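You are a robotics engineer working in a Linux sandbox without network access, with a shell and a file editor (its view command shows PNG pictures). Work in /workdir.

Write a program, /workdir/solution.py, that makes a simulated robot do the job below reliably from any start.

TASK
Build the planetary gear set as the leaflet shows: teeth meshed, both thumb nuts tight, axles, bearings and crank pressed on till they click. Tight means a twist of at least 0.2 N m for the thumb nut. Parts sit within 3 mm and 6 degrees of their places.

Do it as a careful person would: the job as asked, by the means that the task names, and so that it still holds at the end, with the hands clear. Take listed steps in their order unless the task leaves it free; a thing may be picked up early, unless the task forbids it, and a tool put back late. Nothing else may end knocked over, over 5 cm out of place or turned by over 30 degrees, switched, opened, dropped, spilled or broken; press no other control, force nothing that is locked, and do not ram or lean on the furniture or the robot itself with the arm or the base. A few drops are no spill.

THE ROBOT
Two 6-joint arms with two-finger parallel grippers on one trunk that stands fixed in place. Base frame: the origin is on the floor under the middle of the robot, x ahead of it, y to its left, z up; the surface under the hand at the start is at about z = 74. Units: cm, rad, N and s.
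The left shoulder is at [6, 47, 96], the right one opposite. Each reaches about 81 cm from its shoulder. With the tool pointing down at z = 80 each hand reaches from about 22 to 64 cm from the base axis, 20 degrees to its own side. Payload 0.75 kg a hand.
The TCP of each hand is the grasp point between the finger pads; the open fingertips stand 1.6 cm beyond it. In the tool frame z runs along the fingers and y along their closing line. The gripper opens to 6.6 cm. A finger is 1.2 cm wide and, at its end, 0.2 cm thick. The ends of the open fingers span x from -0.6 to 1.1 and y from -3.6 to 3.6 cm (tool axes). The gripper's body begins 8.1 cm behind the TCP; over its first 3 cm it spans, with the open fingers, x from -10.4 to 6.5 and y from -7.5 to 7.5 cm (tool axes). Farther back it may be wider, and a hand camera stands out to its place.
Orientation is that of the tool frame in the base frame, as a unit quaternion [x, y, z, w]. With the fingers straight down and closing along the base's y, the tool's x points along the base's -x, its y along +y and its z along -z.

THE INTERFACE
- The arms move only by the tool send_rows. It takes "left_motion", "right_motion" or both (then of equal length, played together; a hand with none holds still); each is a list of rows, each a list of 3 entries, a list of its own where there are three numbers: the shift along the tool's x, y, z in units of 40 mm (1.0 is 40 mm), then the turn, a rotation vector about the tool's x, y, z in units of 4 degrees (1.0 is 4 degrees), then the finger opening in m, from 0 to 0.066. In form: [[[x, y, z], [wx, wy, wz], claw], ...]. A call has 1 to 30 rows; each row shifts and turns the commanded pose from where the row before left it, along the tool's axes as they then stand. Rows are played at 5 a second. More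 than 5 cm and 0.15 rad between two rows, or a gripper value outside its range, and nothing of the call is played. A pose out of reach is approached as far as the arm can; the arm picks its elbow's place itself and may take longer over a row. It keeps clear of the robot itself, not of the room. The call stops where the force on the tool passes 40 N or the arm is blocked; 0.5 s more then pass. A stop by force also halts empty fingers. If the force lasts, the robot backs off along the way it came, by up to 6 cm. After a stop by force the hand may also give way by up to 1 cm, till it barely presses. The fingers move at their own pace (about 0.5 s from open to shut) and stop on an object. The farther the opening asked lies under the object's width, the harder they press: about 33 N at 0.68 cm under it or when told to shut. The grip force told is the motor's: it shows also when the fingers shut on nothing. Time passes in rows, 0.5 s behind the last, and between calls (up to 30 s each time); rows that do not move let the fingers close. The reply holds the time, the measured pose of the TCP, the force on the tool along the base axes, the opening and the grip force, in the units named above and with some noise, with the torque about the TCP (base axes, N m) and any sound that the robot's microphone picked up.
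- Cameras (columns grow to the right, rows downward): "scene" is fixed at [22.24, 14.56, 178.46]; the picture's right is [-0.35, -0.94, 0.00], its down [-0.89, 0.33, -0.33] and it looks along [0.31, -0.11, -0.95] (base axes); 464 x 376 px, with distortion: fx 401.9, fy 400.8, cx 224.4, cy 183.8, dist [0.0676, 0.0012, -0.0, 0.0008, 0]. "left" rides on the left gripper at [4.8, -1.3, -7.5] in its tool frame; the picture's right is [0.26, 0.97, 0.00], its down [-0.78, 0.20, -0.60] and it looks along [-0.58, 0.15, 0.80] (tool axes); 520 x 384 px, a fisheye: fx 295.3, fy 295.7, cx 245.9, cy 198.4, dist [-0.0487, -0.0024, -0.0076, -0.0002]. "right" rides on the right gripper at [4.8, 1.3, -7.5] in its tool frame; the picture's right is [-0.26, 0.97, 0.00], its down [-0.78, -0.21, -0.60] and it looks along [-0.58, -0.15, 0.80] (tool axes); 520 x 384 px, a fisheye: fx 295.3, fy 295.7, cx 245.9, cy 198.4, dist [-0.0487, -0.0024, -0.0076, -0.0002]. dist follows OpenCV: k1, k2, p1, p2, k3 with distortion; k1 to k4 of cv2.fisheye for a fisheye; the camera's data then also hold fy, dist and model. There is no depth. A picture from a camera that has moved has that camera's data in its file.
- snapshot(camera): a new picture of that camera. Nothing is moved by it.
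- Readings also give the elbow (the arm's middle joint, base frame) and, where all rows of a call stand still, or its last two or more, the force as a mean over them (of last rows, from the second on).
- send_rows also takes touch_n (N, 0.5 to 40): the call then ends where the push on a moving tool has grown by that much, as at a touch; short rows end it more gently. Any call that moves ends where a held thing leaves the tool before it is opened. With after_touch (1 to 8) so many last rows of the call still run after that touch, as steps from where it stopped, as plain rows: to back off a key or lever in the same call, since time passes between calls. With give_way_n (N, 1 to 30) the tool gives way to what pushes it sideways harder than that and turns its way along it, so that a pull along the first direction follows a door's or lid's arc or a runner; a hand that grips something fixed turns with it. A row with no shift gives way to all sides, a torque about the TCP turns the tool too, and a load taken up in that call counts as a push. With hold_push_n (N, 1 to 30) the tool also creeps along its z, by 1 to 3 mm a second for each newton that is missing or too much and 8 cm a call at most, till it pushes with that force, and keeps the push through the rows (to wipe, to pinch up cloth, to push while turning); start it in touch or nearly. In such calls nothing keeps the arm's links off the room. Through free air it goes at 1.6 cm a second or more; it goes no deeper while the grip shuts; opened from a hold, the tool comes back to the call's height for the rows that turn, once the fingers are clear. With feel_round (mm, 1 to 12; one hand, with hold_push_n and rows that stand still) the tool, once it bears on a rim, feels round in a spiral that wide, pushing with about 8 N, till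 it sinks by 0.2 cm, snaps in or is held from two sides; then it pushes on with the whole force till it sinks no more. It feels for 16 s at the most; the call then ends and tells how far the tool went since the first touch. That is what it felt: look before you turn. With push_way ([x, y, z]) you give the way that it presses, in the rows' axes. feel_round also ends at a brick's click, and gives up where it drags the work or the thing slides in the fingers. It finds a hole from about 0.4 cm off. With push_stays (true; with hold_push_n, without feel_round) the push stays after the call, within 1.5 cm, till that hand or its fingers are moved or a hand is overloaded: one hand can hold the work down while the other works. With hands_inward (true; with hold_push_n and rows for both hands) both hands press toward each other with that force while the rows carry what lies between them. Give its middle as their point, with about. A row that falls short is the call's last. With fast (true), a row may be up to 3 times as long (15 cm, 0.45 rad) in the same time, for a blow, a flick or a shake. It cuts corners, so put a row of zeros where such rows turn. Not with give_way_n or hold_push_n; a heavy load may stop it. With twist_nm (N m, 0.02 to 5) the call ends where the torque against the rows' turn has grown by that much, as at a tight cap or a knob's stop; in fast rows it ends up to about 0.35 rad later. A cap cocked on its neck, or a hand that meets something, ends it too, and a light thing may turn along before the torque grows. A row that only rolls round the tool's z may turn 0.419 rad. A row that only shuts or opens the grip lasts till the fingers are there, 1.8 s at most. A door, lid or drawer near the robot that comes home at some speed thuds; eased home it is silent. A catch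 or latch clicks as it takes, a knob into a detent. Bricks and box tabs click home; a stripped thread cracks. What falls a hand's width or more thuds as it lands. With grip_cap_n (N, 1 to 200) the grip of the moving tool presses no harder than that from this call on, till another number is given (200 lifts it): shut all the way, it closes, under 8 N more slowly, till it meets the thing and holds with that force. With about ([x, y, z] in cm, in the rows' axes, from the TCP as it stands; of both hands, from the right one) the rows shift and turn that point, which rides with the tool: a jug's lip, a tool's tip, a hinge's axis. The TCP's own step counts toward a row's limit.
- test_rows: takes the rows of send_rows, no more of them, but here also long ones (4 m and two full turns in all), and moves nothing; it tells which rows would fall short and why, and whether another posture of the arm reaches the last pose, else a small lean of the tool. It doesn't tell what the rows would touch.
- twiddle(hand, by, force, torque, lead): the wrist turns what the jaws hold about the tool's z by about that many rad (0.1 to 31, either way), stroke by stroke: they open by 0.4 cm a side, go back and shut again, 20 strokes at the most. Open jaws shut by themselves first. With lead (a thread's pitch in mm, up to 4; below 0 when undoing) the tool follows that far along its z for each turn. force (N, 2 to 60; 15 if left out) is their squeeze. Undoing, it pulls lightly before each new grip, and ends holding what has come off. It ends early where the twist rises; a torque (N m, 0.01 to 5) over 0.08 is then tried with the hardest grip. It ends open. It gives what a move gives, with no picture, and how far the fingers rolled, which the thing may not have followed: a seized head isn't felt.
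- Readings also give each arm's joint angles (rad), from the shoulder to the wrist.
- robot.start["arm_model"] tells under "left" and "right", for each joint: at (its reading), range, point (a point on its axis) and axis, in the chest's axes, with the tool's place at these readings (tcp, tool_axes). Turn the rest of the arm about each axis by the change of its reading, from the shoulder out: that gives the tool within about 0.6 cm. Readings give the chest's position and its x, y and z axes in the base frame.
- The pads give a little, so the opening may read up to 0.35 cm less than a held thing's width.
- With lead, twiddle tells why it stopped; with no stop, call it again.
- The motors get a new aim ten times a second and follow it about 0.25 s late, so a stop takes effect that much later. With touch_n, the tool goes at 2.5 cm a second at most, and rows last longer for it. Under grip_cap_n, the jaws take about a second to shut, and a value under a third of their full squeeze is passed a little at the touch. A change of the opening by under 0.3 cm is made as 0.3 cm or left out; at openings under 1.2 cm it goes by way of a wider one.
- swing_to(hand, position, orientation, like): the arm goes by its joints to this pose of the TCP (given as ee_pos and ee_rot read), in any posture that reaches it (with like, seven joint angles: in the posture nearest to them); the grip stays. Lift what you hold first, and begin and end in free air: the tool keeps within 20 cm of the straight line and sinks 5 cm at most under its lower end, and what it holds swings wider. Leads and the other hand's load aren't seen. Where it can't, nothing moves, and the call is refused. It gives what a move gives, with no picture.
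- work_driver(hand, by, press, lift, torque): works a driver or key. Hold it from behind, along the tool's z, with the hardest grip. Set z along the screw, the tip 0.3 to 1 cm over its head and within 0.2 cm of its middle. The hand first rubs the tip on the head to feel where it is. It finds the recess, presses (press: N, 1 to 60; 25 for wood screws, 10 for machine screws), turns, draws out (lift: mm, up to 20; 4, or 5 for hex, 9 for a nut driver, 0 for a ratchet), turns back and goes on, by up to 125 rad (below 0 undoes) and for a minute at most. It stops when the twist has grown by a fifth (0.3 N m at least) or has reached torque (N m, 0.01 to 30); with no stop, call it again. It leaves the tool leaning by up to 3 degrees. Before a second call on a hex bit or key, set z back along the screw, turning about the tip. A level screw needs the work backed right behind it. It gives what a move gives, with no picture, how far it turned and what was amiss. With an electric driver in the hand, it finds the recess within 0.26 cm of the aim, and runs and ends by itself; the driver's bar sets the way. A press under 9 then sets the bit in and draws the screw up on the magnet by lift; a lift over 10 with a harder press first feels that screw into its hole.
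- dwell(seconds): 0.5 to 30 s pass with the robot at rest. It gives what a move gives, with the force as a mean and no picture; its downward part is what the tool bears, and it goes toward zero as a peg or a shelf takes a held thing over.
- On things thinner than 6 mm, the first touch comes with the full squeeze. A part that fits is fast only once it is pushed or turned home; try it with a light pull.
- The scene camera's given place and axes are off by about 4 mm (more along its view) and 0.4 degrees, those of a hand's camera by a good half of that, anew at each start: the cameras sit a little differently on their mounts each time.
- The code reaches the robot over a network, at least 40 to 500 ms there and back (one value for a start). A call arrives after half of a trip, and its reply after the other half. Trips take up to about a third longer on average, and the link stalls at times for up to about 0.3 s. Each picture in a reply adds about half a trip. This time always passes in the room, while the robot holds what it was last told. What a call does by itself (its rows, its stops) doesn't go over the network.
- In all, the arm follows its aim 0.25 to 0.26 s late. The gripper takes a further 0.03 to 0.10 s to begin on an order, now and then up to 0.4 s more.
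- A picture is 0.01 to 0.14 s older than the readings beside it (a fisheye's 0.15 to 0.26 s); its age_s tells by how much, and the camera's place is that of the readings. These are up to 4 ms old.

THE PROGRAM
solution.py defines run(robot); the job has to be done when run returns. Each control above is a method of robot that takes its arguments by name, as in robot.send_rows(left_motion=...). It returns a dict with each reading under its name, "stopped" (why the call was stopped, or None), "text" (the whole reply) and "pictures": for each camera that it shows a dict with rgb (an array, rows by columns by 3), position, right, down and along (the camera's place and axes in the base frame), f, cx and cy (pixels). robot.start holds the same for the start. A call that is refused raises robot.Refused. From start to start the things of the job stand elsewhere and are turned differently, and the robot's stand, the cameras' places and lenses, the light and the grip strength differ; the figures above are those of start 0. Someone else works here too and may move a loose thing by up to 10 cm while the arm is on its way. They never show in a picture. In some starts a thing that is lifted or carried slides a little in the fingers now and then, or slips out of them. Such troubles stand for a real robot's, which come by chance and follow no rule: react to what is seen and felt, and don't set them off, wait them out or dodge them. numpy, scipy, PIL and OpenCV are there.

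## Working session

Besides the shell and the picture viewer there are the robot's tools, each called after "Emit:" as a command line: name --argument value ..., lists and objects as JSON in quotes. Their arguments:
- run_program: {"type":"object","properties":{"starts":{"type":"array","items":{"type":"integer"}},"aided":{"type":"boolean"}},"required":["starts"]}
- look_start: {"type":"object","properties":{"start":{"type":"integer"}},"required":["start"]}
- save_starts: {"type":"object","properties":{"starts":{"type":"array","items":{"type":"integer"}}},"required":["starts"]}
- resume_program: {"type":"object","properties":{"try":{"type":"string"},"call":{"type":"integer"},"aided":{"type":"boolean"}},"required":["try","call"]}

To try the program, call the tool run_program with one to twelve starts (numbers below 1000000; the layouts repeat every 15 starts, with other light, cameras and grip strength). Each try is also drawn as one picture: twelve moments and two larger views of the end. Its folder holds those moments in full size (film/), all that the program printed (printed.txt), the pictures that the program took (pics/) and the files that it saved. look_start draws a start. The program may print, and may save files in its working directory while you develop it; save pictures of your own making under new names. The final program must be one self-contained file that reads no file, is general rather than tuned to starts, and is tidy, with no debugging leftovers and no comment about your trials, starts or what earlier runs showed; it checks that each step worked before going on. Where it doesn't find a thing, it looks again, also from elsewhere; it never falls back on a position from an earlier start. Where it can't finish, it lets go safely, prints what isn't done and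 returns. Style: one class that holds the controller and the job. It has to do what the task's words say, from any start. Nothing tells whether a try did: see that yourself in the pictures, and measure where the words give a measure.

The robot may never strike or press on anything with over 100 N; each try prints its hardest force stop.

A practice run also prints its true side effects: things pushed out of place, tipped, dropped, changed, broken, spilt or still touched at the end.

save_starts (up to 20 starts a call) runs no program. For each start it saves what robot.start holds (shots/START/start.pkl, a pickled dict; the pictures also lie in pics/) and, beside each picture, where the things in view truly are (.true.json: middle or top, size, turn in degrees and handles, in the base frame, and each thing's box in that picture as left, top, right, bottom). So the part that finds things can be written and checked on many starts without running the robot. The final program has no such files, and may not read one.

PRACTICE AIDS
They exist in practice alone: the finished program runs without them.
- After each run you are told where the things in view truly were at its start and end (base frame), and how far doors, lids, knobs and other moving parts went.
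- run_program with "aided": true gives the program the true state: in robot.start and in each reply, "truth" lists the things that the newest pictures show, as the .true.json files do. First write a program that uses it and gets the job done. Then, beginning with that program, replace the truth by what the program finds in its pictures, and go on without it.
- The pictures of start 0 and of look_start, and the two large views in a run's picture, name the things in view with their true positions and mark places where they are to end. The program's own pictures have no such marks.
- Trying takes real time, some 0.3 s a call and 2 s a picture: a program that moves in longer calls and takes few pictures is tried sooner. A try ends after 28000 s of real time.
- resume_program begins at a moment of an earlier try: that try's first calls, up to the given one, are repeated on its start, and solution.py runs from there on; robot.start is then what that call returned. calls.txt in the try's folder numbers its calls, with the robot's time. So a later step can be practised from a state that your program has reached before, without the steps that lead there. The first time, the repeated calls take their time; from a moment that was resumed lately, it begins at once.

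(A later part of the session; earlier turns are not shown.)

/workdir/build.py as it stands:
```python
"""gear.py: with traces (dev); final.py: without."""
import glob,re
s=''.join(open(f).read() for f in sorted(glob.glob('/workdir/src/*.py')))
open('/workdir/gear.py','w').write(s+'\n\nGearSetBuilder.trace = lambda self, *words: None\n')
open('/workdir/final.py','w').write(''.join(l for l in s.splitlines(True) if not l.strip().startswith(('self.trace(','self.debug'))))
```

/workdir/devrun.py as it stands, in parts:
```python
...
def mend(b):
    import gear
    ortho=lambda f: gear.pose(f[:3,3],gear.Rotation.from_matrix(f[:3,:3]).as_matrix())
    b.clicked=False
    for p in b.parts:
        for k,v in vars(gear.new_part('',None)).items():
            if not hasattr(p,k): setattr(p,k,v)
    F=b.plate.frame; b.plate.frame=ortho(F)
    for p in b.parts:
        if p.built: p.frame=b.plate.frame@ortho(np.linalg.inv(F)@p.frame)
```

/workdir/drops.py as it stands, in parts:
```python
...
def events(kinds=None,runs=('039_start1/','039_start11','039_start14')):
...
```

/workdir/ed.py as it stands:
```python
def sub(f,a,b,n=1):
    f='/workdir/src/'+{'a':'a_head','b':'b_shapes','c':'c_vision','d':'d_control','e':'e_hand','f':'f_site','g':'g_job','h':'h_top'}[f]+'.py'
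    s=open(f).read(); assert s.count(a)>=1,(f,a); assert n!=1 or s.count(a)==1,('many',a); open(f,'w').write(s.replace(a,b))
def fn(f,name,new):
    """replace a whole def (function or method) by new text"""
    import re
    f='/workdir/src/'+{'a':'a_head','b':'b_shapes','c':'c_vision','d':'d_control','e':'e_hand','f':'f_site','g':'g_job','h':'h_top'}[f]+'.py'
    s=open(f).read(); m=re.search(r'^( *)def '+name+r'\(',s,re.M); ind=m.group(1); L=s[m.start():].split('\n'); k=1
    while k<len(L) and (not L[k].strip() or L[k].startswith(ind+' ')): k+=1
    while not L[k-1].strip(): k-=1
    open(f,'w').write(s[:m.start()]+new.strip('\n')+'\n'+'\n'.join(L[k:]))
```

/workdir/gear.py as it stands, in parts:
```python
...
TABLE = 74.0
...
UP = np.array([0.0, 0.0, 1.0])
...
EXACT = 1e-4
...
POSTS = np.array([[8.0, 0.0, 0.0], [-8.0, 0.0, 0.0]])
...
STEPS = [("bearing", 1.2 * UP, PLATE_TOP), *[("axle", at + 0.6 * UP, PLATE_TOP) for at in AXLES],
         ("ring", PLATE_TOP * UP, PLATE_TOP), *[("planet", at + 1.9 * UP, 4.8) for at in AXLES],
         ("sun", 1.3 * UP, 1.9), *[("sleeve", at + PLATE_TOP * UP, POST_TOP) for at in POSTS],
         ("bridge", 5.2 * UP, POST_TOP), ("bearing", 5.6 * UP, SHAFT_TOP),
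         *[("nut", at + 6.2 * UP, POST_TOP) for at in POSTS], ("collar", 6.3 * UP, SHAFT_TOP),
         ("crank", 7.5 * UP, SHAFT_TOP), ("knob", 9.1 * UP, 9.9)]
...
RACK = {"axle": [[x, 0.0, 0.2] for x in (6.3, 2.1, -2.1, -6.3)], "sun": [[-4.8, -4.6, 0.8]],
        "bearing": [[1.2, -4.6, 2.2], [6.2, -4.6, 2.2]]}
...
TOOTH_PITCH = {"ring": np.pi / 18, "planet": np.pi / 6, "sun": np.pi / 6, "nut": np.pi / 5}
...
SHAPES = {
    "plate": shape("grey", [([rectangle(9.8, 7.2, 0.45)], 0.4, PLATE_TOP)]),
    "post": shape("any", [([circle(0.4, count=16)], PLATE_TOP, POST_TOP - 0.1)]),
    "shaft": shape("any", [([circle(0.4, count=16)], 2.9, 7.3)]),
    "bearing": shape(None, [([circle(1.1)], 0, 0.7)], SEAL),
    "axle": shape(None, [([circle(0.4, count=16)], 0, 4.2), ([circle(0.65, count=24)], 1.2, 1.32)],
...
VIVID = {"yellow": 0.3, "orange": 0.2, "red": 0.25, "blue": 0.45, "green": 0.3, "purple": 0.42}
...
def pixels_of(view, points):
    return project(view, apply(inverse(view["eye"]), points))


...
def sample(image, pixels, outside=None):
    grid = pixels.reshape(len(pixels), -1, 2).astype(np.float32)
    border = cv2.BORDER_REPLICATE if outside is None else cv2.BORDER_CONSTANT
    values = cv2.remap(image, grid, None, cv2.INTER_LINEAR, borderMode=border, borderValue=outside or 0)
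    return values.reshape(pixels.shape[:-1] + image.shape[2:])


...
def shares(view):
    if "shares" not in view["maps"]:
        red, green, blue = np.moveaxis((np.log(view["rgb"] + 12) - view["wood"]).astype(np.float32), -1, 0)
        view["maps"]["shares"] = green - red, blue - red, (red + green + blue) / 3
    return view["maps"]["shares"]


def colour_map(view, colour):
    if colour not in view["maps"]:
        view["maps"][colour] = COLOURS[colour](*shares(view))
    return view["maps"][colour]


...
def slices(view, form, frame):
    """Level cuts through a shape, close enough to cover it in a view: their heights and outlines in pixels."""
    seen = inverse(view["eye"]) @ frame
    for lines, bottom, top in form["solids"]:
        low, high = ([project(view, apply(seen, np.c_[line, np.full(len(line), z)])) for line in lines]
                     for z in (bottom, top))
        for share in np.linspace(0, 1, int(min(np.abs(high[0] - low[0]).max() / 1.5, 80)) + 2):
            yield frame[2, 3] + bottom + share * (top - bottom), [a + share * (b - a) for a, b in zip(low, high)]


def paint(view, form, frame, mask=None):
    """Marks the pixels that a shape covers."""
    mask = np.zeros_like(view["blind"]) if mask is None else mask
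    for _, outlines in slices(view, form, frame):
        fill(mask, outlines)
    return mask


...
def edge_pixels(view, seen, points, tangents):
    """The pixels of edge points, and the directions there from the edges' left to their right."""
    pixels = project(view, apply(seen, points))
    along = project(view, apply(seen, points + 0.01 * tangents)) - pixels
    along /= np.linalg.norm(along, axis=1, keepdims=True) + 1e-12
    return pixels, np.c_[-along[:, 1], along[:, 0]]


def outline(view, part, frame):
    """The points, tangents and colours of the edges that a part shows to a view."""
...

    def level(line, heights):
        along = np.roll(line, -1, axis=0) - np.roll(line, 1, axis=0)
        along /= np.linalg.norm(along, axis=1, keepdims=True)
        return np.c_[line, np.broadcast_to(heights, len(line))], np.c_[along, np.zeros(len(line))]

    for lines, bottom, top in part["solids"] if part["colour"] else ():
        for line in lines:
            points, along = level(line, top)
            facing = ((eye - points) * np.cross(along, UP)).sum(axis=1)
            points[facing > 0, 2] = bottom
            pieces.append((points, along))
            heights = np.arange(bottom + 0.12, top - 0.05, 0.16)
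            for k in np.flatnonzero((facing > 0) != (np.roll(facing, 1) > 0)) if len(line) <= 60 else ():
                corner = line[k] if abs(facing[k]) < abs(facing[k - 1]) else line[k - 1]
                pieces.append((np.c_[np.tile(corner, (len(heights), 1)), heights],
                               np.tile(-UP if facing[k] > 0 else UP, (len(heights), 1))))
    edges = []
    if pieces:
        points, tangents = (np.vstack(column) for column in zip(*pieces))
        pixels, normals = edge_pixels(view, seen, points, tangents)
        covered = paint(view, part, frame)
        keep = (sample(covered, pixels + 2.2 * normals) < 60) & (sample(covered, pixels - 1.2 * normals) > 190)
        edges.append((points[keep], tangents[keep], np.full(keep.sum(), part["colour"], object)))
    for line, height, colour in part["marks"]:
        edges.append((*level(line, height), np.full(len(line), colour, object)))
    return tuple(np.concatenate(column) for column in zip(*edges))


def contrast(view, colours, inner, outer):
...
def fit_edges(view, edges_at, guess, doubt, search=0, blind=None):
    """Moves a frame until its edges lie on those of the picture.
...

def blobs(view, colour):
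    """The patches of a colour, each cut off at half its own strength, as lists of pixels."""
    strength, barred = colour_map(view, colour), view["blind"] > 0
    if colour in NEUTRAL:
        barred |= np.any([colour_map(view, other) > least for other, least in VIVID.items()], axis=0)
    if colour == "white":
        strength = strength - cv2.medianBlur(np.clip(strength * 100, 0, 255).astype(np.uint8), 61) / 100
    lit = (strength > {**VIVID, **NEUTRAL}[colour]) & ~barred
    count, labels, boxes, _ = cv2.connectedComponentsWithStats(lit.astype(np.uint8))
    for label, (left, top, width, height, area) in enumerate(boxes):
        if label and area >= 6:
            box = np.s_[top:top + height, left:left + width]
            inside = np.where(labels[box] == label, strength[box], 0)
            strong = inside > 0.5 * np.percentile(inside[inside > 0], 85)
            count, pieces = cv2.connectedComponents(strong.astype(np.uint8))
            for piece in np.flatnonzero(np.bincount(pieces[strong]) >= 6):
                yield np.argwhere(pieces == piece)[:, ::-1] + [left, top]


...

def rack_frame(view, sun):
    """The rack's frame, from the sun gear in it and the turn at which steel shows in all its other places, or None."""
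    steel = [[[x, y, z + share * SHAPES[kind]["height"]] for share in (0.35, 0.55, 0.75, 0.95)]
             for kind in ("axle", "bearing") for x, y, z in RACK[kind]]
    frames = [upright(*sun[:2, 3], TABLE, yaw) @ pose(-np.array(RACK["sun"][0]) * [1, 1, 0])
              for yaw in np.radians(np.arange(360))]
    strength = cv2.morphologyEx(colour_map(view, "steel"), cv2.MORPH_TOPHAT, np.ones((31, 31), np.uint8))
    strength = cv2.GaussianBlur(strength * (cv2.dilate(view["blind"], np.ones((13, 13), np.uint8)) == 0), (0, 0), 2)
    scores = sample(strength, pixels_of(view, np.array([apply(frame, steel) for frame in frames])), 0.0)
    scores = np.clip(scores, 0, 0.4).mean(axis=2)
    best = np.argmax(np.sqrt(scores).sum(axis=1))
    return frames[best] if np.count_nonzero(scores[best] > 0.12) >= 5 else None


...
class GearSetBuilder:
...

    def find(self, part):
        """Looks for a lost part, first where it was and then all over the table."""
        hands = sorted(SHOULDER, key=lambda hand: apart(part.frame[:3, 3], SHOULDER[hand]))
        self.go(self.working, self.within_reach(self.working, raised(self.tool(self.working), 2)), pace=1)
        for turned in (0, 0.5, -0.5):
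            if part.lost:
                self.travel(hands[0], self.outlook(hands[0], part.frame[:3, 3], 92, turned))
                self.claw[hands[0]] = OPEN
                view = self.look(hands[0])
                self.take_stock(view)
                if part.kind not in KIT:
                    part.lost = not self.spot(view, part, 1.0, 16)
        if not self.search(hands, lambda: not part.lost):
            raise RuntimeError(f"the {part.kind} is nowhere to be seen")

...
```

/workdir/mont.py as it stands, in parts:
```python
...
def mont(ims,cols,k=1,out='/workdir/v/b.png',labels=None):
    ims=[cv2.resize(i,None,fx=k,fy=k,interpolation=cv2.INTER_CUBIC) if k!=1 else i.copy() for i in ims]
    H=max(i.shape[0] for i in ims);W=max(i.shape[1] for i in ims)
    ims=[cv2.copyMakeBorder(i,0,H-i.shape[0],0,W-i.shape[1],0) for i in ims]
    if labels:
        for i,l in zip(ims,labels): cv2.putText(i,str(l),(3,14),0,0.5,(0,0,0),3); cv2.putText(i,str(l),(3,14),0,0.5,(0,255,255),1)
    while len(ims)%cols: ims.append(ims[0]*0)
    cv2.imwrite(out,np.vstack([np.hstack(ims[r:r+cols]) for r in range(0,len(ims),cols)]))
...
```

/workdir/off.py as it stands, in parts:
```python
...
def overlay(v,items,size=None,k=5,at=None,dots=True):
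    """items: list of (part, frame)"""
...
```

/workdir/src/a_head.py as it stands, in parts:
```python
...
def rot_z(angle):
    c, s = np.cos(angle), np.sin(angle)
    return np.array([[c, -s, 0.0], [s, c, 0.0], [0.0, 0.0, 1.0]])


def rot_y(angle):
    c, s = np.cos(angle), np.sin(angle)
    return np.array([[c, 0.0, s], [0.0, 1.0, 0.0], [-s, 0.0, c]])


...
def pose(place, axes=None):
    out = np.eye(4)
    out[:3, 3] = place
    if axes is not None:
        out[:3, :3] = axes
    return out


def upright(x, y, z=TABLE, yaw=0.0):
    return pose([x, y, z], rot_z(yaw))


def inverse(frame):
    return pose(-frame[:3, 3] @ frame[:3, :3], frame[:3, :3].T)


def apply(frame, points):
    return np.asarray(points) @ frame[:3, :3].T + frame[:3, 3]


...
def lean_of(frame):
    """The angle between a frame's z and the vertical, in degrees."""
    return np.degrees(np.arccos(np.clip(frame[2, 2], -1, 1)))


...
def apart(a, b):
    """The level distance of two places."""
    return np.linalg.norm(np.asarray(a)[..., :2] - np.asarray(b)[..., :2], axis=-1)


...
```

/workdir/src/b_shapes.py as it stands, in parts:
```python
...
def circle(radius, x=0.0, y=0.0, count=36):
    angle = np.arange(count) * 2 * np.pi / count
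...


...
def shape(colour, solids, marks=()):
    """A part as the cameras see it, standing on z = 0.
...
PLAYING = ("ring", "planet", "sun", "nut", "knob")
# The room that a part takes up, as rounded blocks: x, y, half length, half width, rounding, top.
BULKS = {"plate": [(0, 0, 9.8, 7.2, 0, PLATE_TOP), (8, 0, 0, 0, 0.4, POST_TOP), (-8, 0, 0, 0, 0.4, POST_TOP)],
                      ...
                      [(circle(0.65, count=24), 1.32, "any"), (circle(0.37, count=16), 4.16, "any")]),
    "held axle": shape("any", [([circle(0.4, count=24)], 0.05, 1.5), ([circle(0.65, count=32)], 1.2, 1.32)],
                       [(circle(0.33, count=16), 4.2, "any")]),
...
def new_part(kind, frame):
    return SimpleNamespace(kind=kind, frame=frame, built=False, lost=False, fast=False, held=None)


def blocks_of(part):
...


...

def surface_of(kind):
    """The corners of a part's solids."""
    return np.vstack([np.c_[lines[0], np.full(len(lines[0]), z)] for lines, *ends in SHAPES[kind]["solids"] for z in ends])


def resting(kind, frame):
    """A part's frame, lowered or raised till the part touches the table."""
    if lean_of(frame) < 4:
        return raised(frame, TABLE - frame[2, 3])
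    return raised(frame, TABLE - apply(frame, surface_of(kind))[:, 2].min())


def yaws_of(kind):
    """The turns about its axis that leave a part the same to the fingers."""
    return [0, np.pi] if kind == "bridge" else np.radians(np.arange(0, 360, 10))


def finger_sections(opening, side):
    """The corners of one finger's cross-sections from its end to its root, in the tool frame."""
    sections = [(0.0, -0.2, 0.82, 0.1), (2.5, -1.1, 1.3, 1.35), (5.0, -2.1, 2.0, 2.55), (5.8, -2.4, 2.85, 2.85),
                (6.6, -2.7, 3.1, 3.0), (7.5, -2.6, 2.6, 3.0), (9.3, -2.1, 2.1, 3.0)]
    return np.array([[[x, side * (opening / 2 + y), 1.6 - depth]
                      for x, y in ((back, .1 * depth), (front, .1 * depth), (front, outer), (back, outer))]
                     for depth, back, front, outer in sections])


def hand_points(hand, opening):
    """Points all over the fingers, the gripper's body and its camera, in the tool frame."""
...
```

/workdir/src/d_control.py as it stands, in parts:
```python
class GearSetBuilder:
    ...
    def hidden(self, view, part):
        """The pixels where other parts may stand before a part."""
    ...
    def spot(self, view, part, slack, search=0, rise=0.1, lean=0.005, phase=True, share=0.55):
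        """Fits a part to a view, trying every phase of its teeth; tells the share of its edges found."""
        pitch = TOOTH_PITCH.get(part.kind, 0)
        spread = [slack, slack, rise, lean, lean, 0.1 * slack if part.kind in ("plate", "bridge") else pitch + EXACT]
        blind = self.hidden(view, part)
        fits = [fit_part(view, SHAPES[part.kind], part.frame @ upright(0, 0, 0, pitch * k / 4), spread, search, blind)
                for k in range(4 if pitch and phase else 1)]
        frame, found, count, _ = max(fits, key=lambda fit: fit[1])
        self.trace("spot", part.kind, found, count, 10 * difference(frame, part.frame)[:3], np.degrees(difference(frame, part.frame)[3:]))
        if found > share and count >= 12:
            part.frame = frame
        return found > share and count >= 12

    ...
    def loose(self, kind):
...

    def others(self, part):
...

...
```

View /workdir/v/b.png

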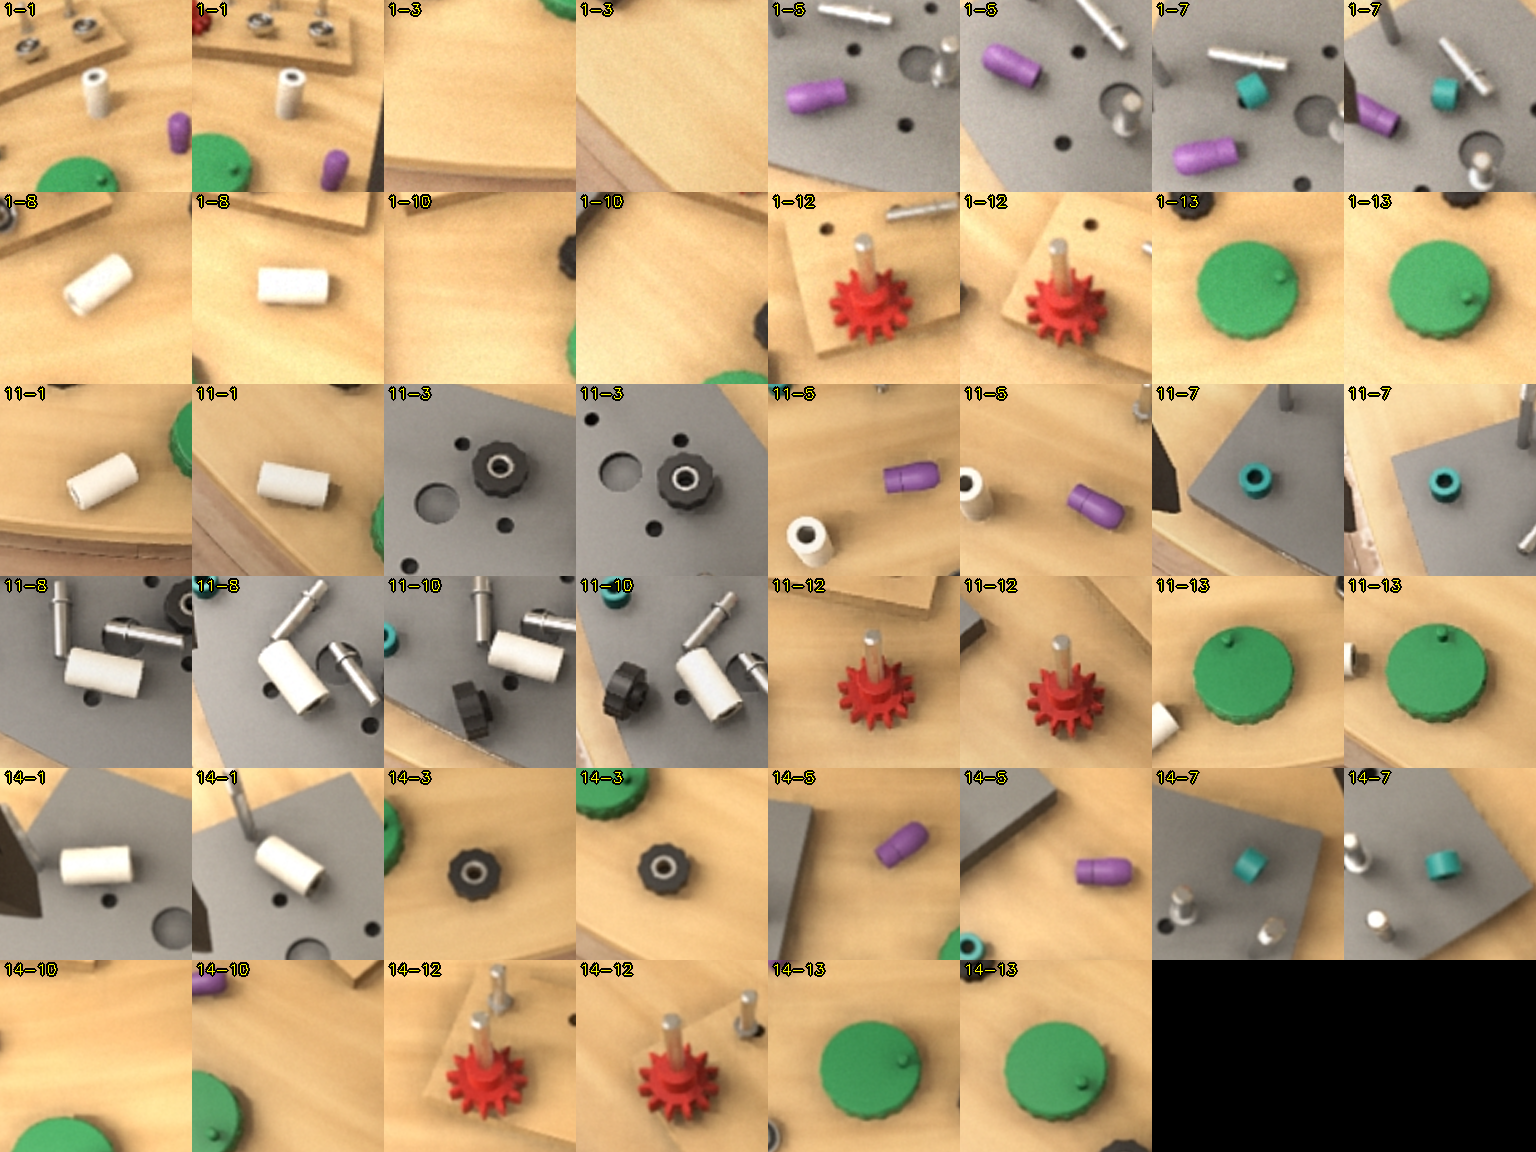

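```bash
cd /workdir
python3 - <<'E'
from ed import *
# --- outline for any attitude
sub('c','''            points, along = level(line, top)
            facing = ((eye - points) * np.cross(along, UP)).sum(axis=1)
            points[facing > 0, 2] = bottom
            pieces.append((points, along))
''','''            for height, shown, sense in ((top, eye[2] > top, 1), (bottom, eye[2] < bottom, -1)):
                points, along = level(line, height)
                facing = ((eye - points) * np.cross(along, UP)).sum(axis=1)
                rim = (facing > 0) != shown
                pieces.append((points[rim], along[rim] * (sense if shown else -sense)))
''')
sub('c','''    edges = []
    if pieces:''','''    edges = [(np.zeros((0, 3)), np.zeros((0, 3)), np.zeros(0, object))]
    if pieces:''')
sub('c','''        edges.append((*level(line, height), np.full(len(line), colour, object)))
''','''        if eye[2] > height:
            edges.append((*level(line, height), np.full(len(line), colour, object)))
''')
sub('c','''        for share in np.linspace(0, 1, int(min(np.abs(high[0] - low[0]).max() / 1.5, 80)) + 2):''',
'''        for share in np.linspace(0, 1, int(min(np.abs(high[0] - low[0]).max() / spacing, 120)) + 2):''')
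sub('c','''    seen = inverse(view["eye"]) @ frame
    for lines, bottom, top in form["solids"]:''','''    seen, spacing = inverse(view["eye"]) @ frame, 1.5 if lean_of(frame) < 20 else 0.7
    for lines, bottom, top in form["solids"]:''')
fn('c','fit_part','''
def part_doubt(frame, slack, rise, lean, spin):
    """The covariance of a part that may be off sideways and in height, lean, and be turned about its own axis."""
    along = np.outer(frame[:3, 2], frame[:3, 2])
    return block_diag(np.diag(np.square([slack, slack, rise])), lean ** 2 * (np.eye(3) - along) + spin ** 2 * along)


def fit_part(view, form, guess, doubt, search=0, blind=None):
    return fit_edges(view, lambda frame: outline(view, form, frame), guess, doubt, search, blind)
''')
sub('d','''        spread = [slack, slack, rise, lean, lean, 0.1 * slack if part.kind in ("plate", "bridge") else pitch + EXACT]
        blind = self.hidden(view, part)
        fits = [fit_part(view, SHAPES[part.kind], part.frame @ upright(0, 0, 0, pitch * k / 4), spread, search, blind)
''','''        doubt = part_doubt(part.frame, slack, rise, lean, 0.1 * slack if part.kind in ("plate", "bridge") else pitch + EXACT)
        blind = self.hidden(view, part)
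        fits = [fit_part(view, part.form, part.frame @ upright(0, 0, 0, pitch * k / 4), doubt, search, blind)
''')
sub('b','''    return SimpleNamespace(kind=kind, frame=frame, built=False, lost=False, fast=False, held=None)''',
'''    return SimpleNamespace(kind=kind, form=SHAPES.get(kind), frame=frame, held=None,
                           built=False, lost=False, strayed=False, fast=False)''')
sub('b','''    "held axle":''','''    "stray axle": shape("any", [([circle(0.4, count=16)], 0.05, 4.15), ([circle(0.65, count=24)], 1.2, 1.32)]),
    "held axle":''')
sub('b','''# The room that a part takes up,''','''# The angles (degrees) by which a part's axis may lean where it has come to rest, besides upright.
LEANS = {"axle": (95,), "sleeve": (90,), "knob": (90,), "collar": (90,), "nut": (90,), "bearing": (25, 90),
         "planet": (126,), "sun": (32, 106)}
# The room that a part takes up,''')
fn('b','surface_of','''
def surface_of(kind):
    """The corners of a part's solids."""
    return np.vstack([np.c_[lines[0], np.full(len(lines[0]), z)]
                      for lines, *ends in SHAPES[kind]["solids"] for z in ends])


def attitudes(kind):
    """The axes with which a part may come to rest."""
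    if kind == "bridge":
        return [rot_z(yaw) for yaw in np.radians(np.arange(0, 180, 4))]
    phases = [rot_z(TOOTH_PITCH[kind] * k / 3) for k in range(3)] if kind in TOOTH_PITCH else [np.eye(3)]
    return phases + [rot_z(yaw) @ rot_y(np.radians(lean)) for lean in LEANS.get(kind, ())
                     for yaw in np.radians(np.arange(0, 360, 12))]


def ground(places, parts):
    """The height of what a thing would lie on at each of the places."""
    heights = np.full(len(places), TABLE)
    for part in parts:
        for to_top, half, rounding in blocks_of(part):
            local = apply(to_top, np.c_[places, np.zeros(len(places))])
            inside = np.linalg.norm(np.maximum(np.abs(local[:, :2]) - half, 0), axis=1) <= rounding
            if max(*half, rounding) > 1.5:
                heights[inside] = np.maximum(heights[inside], inverse(to_top)[2, 3])
    return heights
''')
sub('c','''def rack_frame(''','''def standing_out(view, colour):
    """Marks the pixels that may belong to a part of a colour; a neutral one only has to differ from its ground."""
    if colour in VIVID:
        lit = colour_map(view, colour) > 0.7 * VIVID[colour]
    else:
        levels = np.clip(128 + 60 * np.dstack(shares(view)), 0, 255).astype(np.uint8)
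        lit = (cv2.absdiff(levels, cv2.medianBlur(levels, 81)).max(axis=2) > 8) & ~vivid(view)
    return cv2.dilate(lit.astype(np.uint8), np.ones((7, 7), np.uint8))


def likely_frames(views, form, axes, feet):
    """Of a shape turned by the axes, with its foot at any of many places: the best (score, frame) of each patch."""
    corners = np.vstack([np.c_[lines[0], np.full(len(lines[0]), z)]
                         for lines, bottom, top in form["solids"] for z in (bottom + 0.1, top - 0.1)])
    core = corners[np.linspace(0, len(corners) - 2, 9).astype(int)] * [0.8, 0.8, 1]
    misses, hits = np.zeros((2, len(feet)))
    for view in views:
        pixels = pixels_of(view, feet + (core @ axes.T)[:, None])
        shown, lit = sample(view["masked"], pixels, 255) == 0, sample(view["lit"], pixels) > 0
        misses, hits = misses + (shown & ~lit).sum(axis=0), hits + (shown & lit).sum(axis=0)
    feet = feet[(hits >= 12) & (misses <= 0.15 * hits)]
    patches = np.floor(feet[:, :2] / 4) @ [1000, 1]
    for patch in np.unique(patches):
        mine, scores = feet[patches == patch], []
        for view in views:
            frame = pose(mine.mean(axis=0), axes)
            points, tangents, colours = outline(view, form, frame)
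            if len(points):
                normals = edge_pixels(view, inverse(view["eye"]) @ frame, points, tangents)[1][:, None]
                pixels = pixels_of(view, mine + (points @ axes.T)[:, None])
                drop = np.clip(contrast(view, colours, pixels - 2 * normals, pixels + 2 * normals) / 0.2, -0.3, 1)
                scores.append(np.where(sample(view["masked"], pixels, 255) == 0, drop, 0.3))
        if scores:
            scores = np.vstack(scores).mean(axis=0)
            yield scores.max(), pose(mine[np.argmax(scores)], axes)


def fit_views(views, form, frame, doubt):
    """Fits a shape to several views at once; gives the share of its edges that they show there, and its frame."""
    play = np.diag(np.square([0.06] * 3 + [0.004] * 3))
    for view in views:
        frame, _, _, doubt = fit_part(view, form, frame, doubt + play, 0, view["masked"])
    fits = [fit_part(view, form, frame, play, 0, view["masked"]) for view in views]
    found, sought = sum(fit[2] for fit in fits), sum(fit[2] / max(fit[1], 0.05) for fit in fits)
    return found / (sought + 20), frame


def rack_frame(''')
sub('c','''        barred |= np.any([colour_map(view, other) > least for other, least in VIVID.items()], axis=0)
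''','''        barred |= vivid(view)
''')
sub('c','''def blobs(''','''def vivid(view):
    return np.any([colour_map(view, colour) > least for colour, least in VIVID.items()], axis=0)


def blobs(''')
sub('h','''    def find(self, part):''','''    def sockets(self, kind):
        """The places at which a part's foot may be in or on a seat of the plate or a place of the rack."""
        feet = [apply(self.plate.frame, np.r_[seat[:2], z]) for other, seat, mouth in STEPS if other == kind
                for z in np.arange(seat[2], mouth + 0.1, 0.25)]
        return np.array(feet + [apply(self.loose("rack")[0].frame, at) for at in RACK.get(kind, ())])

    def locate(self, part, views, place):
        """Seeks a part round a place in several views, in any attitude; tells whether they show it."""
        kind, form = part.kind, SHAPES.get("stray " + part.kind, SHAPES[part.kind])
        known = [other for other in self.others(part) if not other.lost]
        alike = [(SHAPES["post"], self.plate.frame @ pose(post)) for post in POSTS]
        alike += [(SHAPES["shaft"], other.frame) for other in known if other.kind == "sun"]
        alike += [(other.form, other.frame) for other in known if other.kind not in ("plate", "rack")
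                  and other.form["colour"] in (set(VIVID) & {form["colour"]} or (None, "any", "white", "dark"))]
        for view in views:
            view.update(lit=standing_out(view, form["colour"]), masked=view["blind"].copy())
            for other in alike:
                paint(view, *other, view["masked"])
        steps = np.arange(-13, 13.1, 0.25)
        grid = np.stack(np.meshgrid(steps, steps), axis=-1).reshape(-1, 2) + place[:2]
        grid = grid[(apart(grid, place) < 13) & (grid[:, 0] > self.front)]
        grid, options = np.c_[grid, ground(grid, known)], []
        for axes in attitudes(kind):
            feet = grid - axes[:, 2] * [1, 1, 0] * form["height"] / 2 + (resting(kind, pose(UP, axes))[2, 3] - TABLE) * UP
            options += likely_frames(views, form, axes, feet)
            if axes[2, 2] == 1:
                options += likely_frames(views, form, axes, self.sockets(kind))
        fits = []
        for _, frame in sorted(options, key=lambda option: -option[0])[:10]:
            for lean in (0.005, 0.2) if lean_of(frame) < 4 else (0.1,):
                spin = TOOTH_PITCH.get(kind, 0.1 if kind == "bridge" else EXACT)
                share, fit = fit_views(views, form, frame, part_doubt(frame, 0.3, 0.3, lean, spin))
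                fits.append((share - 0.3 * lean - 0.004 * apart(fit[:3, 3], part.frame[:3, 3]), fit))
        merit, frame = max(fits, key=lambda fit: fit[0], default=(0.0, part.frame))
        self.trace("locate", kind, merit, frame[:3, 3], lean_of(frame), len(options))
        self.debug = fits, options
        if merit > 0.45:
            part.frame, part.form, part.lost, part.strayed = frame, form, False, True
        return merit > 0.45

    def find(self, part):''')
E
sed -i 's/if not hasattr(p,k): setattr(p,k,v)/if not hasattr(p,k): setattr(p,k,v)\n        p.form=gear.SHAPES.get(p.kind) if not p.strayed else gear.SHAPES.get("stray "+p.kind,gear.SHAPES[p.kind])/' devrun.py
python3 build.py
cat > t1.py <<'E'
from drops import *
import time
ims=[];lab=[]
for run,i,b,part,views,T in events(sys.argv[1:]):
    mend(b); b.trace=lambda *a: None; t0=time.time(); was=part.frame
    ok=b.locate(part,views,part.frame[:3,3]); fits,options=b.debug
    form=SHAPES.get('stray '+part.kind,SHAPES[part.kind])
    m,f=max(fits,key=lambda x:x[0],default=(0,was)); mid=apply(f,[0,0,form['height']/2])
    rival=max([s for s,g in fits if np.linalg.norm(apply(g,[0,0,form['height']/2])-mid)>1 or g[:3,2]@f[:3,2]<.7],default=0)
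    t=min(T,key=lambda t: apart(t['centre'],mid)) if T else None
    print(run,i,part.kind,ok,'%.2f rival %.2f lean %3.0f n %d'%(m,rival,lean_of(f),len(options)),mid,(np.array(t['centre'])-mid,t['tilt']) if t else '', '%.1fs'%(time.time()-t0))
    for v in views[:2]: ims.append(overlay(v,[(form,f)],size=48,k=2)); lab.append(f'{run[5:]}-{i}')
mont(ims,8,1,labels=lab)
E
python3 t1.py axle bearing
```

```text
start1 0 axle True 0.48 rival 0.31 lean   1 n 485 [ 48.74 -19.2   77.96] (array([-0.24,  0.1 , -0.06]), 0) 4.2s
start1 2 bearing True 0.85 rival 0.62 lean  29 n 964 [ 63.34 -38.71  76.41] (array([-0.14,  0.01, -0.21]), 29) 2.5s
start1 4 axle True 0.50 rival 0.47 lean   1 n 525 [ 48.83 -19.17  77.88] (array([-0.33,  0.07,  0.02]), 0) 4.5s
start1 6 axle False 0.43 rival 0.43 lean   0 n 340 [ 62.65 -39.1   76.71] (array([4.15, 2.2 , 0.79]), 0) 3.5s
start1 9 bearing True 0.86 rival 0.63 lean  43 n 861 [ 50.4  -13.19  76.58] (array([ 12.5 , -25.51,  -0.38]), 29) 2.5s
start1 11 axle True 0.48 rival 0.42 lean   0 n 422 [ 62.61 -38.96  77.33] (array([ 5.49, -1.74,  0.17]), 0) 4.2s
start11 0 axle True 0.55 rival 0.55 lean  93 n 177 [ 65.8  -40.08  74.72] (array([1.9 , 7.38, 1.58]), 0) 2.5s
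start11 2 bearing True 0.85 rival 0.00 lean   0 n 518 [ 48.42 -50.15  74.37] (array([15.08, 19.45,  2.13]), 0) 1.9s
start11 4 axle True 0.61 rival 0.53 lean  95 n 405 [ 47.31 -14.7   76.27] (array([-0.21,  0.4 ,  0.03]), 92) 4.1s
start11 6 axle True 0.65 rival 0.62 lean  97 n 615 [ 48.31 -18.76  76.26] (array([-0.11,  0.36, -0.06]), 80) 5.3s
start11 11 axle True 0.56 rival 0.48 lean   1 n 454 [ 69.49 -24.67  77.34] (array([-0.09,  0.67,  0.16]), 0) 4.8s
start14 0 axle True 0.56 rival 0.51 lean  87 n 240 [ 64.38 -45.13  74.59] (array([2.52, 6.73, 1.71]), 0) 3.0s
start14 2 bearing True 0.85 rival 0.00 lean   0 n 695 [ 61.71 -49.52  74.16] (array([ 0.99, 13.32,  2.34]), 0) 2.4s
start14 4 axle True 0.51 rival 0.44 lean   0 n 545 [ 45.6  -33.01  75.14] (array([3.8 , 8.81, 2.76]), 0) 4.9s
start14 6 axle True 0.60 rival 0.38 lean   1 n 187 [ 42.97 -45.84  75.89] (array([ 3.03, -2.66, -1.29]), 95) 2.5s
start14 9 bearing True 0.89 rival 0.00 lean   0 n 909 [ 41.84 -33.93  74.02] (array([ 0.06, -0.07,  0.28]), 0) 2.4s
start14 11 axle True 0.65 rival 0.60 lean  96 n 370 [ 55.8  -28.17  74.81] (array([-6.4 ,  4.07,  3.09]), 0) 3.7s
```

View /workdir/v/b.png

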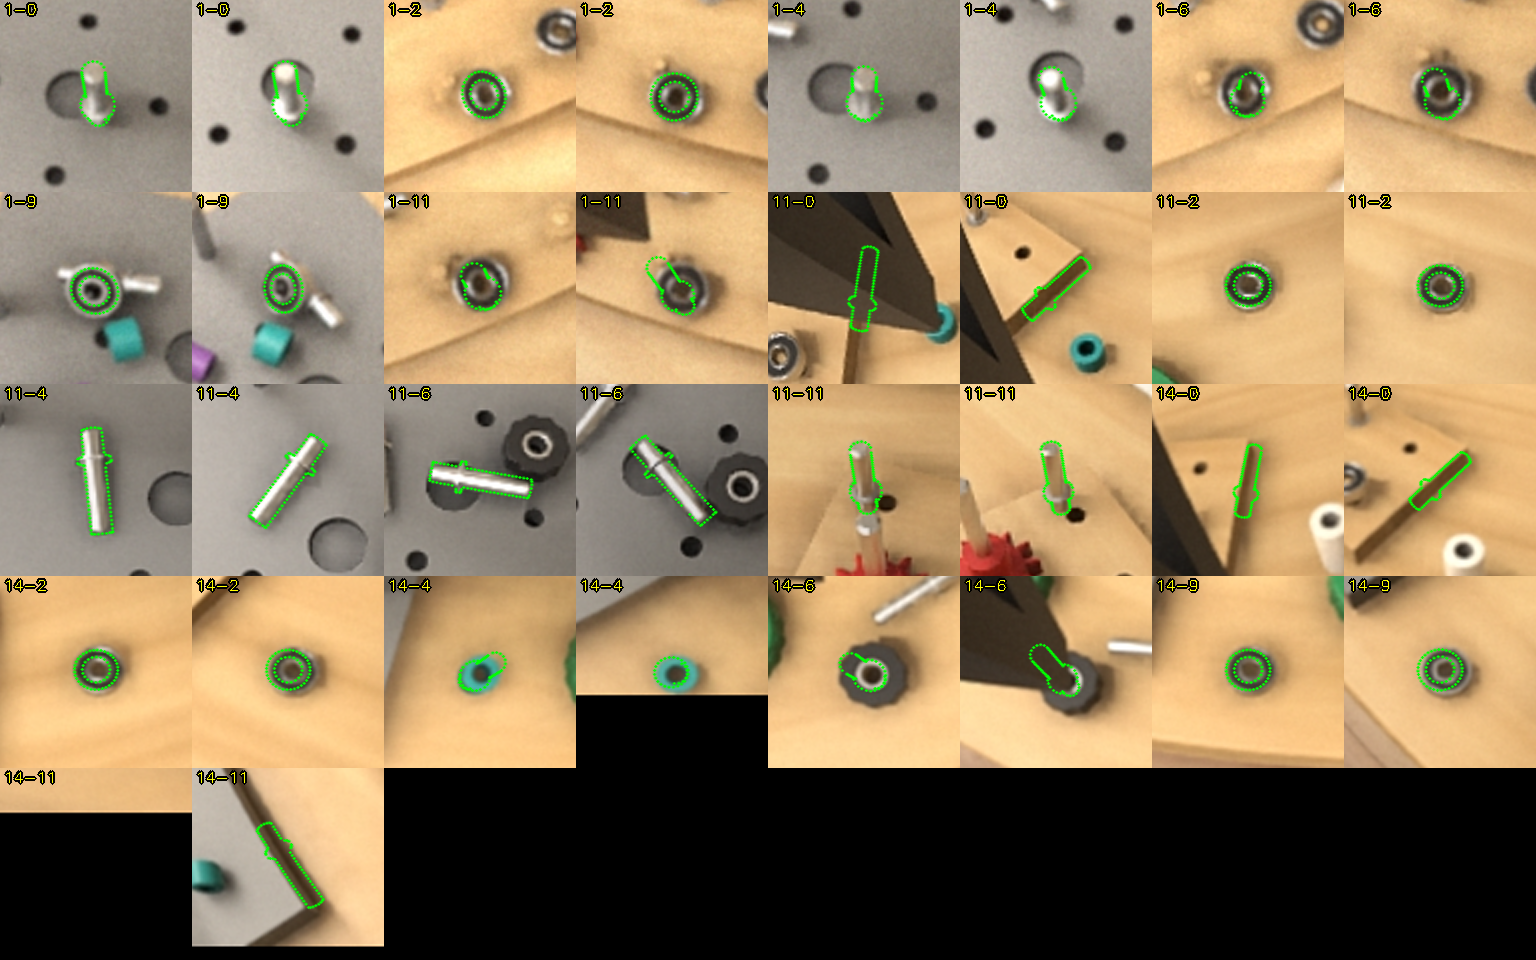

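```bash
cd /workdir && python3 - <<'E'
from ed import *
sub('b','''"stray axle": shape("any", [([circle(0.4, count=16)], 0.05, 4.15), ([circle(0.65, count=24)], 1.2, 1.32)]),''',
'''"stray axle": shape("white", [([circle(0.37, count=16)], 0.05, 4.15), ([circle(0.62, count=24)], 1.2, 1.32)]),''')
fn('c','standing_out','''
def standing_out(view, colour):
    """Marks the pixels that may belong to a part of a colour; white and dark count from the ground round them."""
    strength = colour_map(view, colour or "dark")
    if colour in VIVID:
        lit = strength > 0.7 * VIVID[colour]
    else:
        levels = np.clip(128 + 50 * strength, 0, 255).astype(np.uint8)
        lit = (cv2.subtract(levels, cv2.medianBlur(levels, 81)) > 10) & ~vivid(view)
    return cv2.dilate(lit.astype(np.uint8), np.ones((7, 7), np.uint8))
''')
E
python3 build.py; python3 t1.py axle
```

```text
start1 0 axle True 0.46 rival 0.45 lean  95 n 90 [ 60.95 -22.96  74.4 ] (array([ 6.45, -9.84,  1.9 ]), 0) 2.1s
start1 4 axle True 0.63 rival 0.61 lean  99 n 101 [ 50.5  -13.6   76.73] (array([-0.2 ,  0.2 , -0.33]), 95) 2.0s
start1 6 axle False 0.36 rival 0.30 lean   6 n 141 [ 67.18 -36.97  76.76] (array([-0.38,  0.07,  0.74]), 0) 2.3s
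start1 11 axle True 0.55 rival 0.50 lean  95 n 147 [ 66.59 -34.32  76.32] (array([-0.19,  0.12, -0.32]), 95) 2.3s
start11 0 axle False 0.35 rival 0.11 lean  93 n 59 [ 63.6  -38.81  75.44] (array([4.1 , 6.11, 0.86]), 0) 1.7s
start11 4 axle True 0.65 rival 0.57 lean  92 n 49 [ 47.33 -14.68  76.41] (array([-0.23,  0.38, -0.11]), 92) 1.4s
start11 6 axle True 0.64 rival 0.61 lean  91 n 79 [ 47.37 -14.64  76.34] (array([-0.27,  0.34, -0.04]), 92) 1.6s
start11 11 axle True 0.62 rival 0.61 lean  89 n 261 [ 78.95 -29.53  75.22] (array([-9.55,  5.53,  2.28]), 0) 2.8s
start14 0 axle False 0.31 rival 0.15 lean 102 n 38 [ 61.93 -43.71  75.33] (array([4.97, 5.31, 0.97]), 0) 1.4s
start14 4 axle False 0.43 rival 0.36 lean  85 n 93 [ 50.41 -14.59  76.63] (array([-1.01, -9.61,  1.27]), 0) 1.7s
start14 6 axle True 0.55 rival 0.37 lean   1 n 93 [ 42.96 -45.84  75.92] (array([ 3.04, -2.66, -1.32]), 95) 1.7s
start14 11 axle True 0.55 rival 0.54 lean  96 n 126 [ 77.52 -23.3   74.88] (array([-9.32, -6.8 ,  2.62]), 0) 2.3s
```

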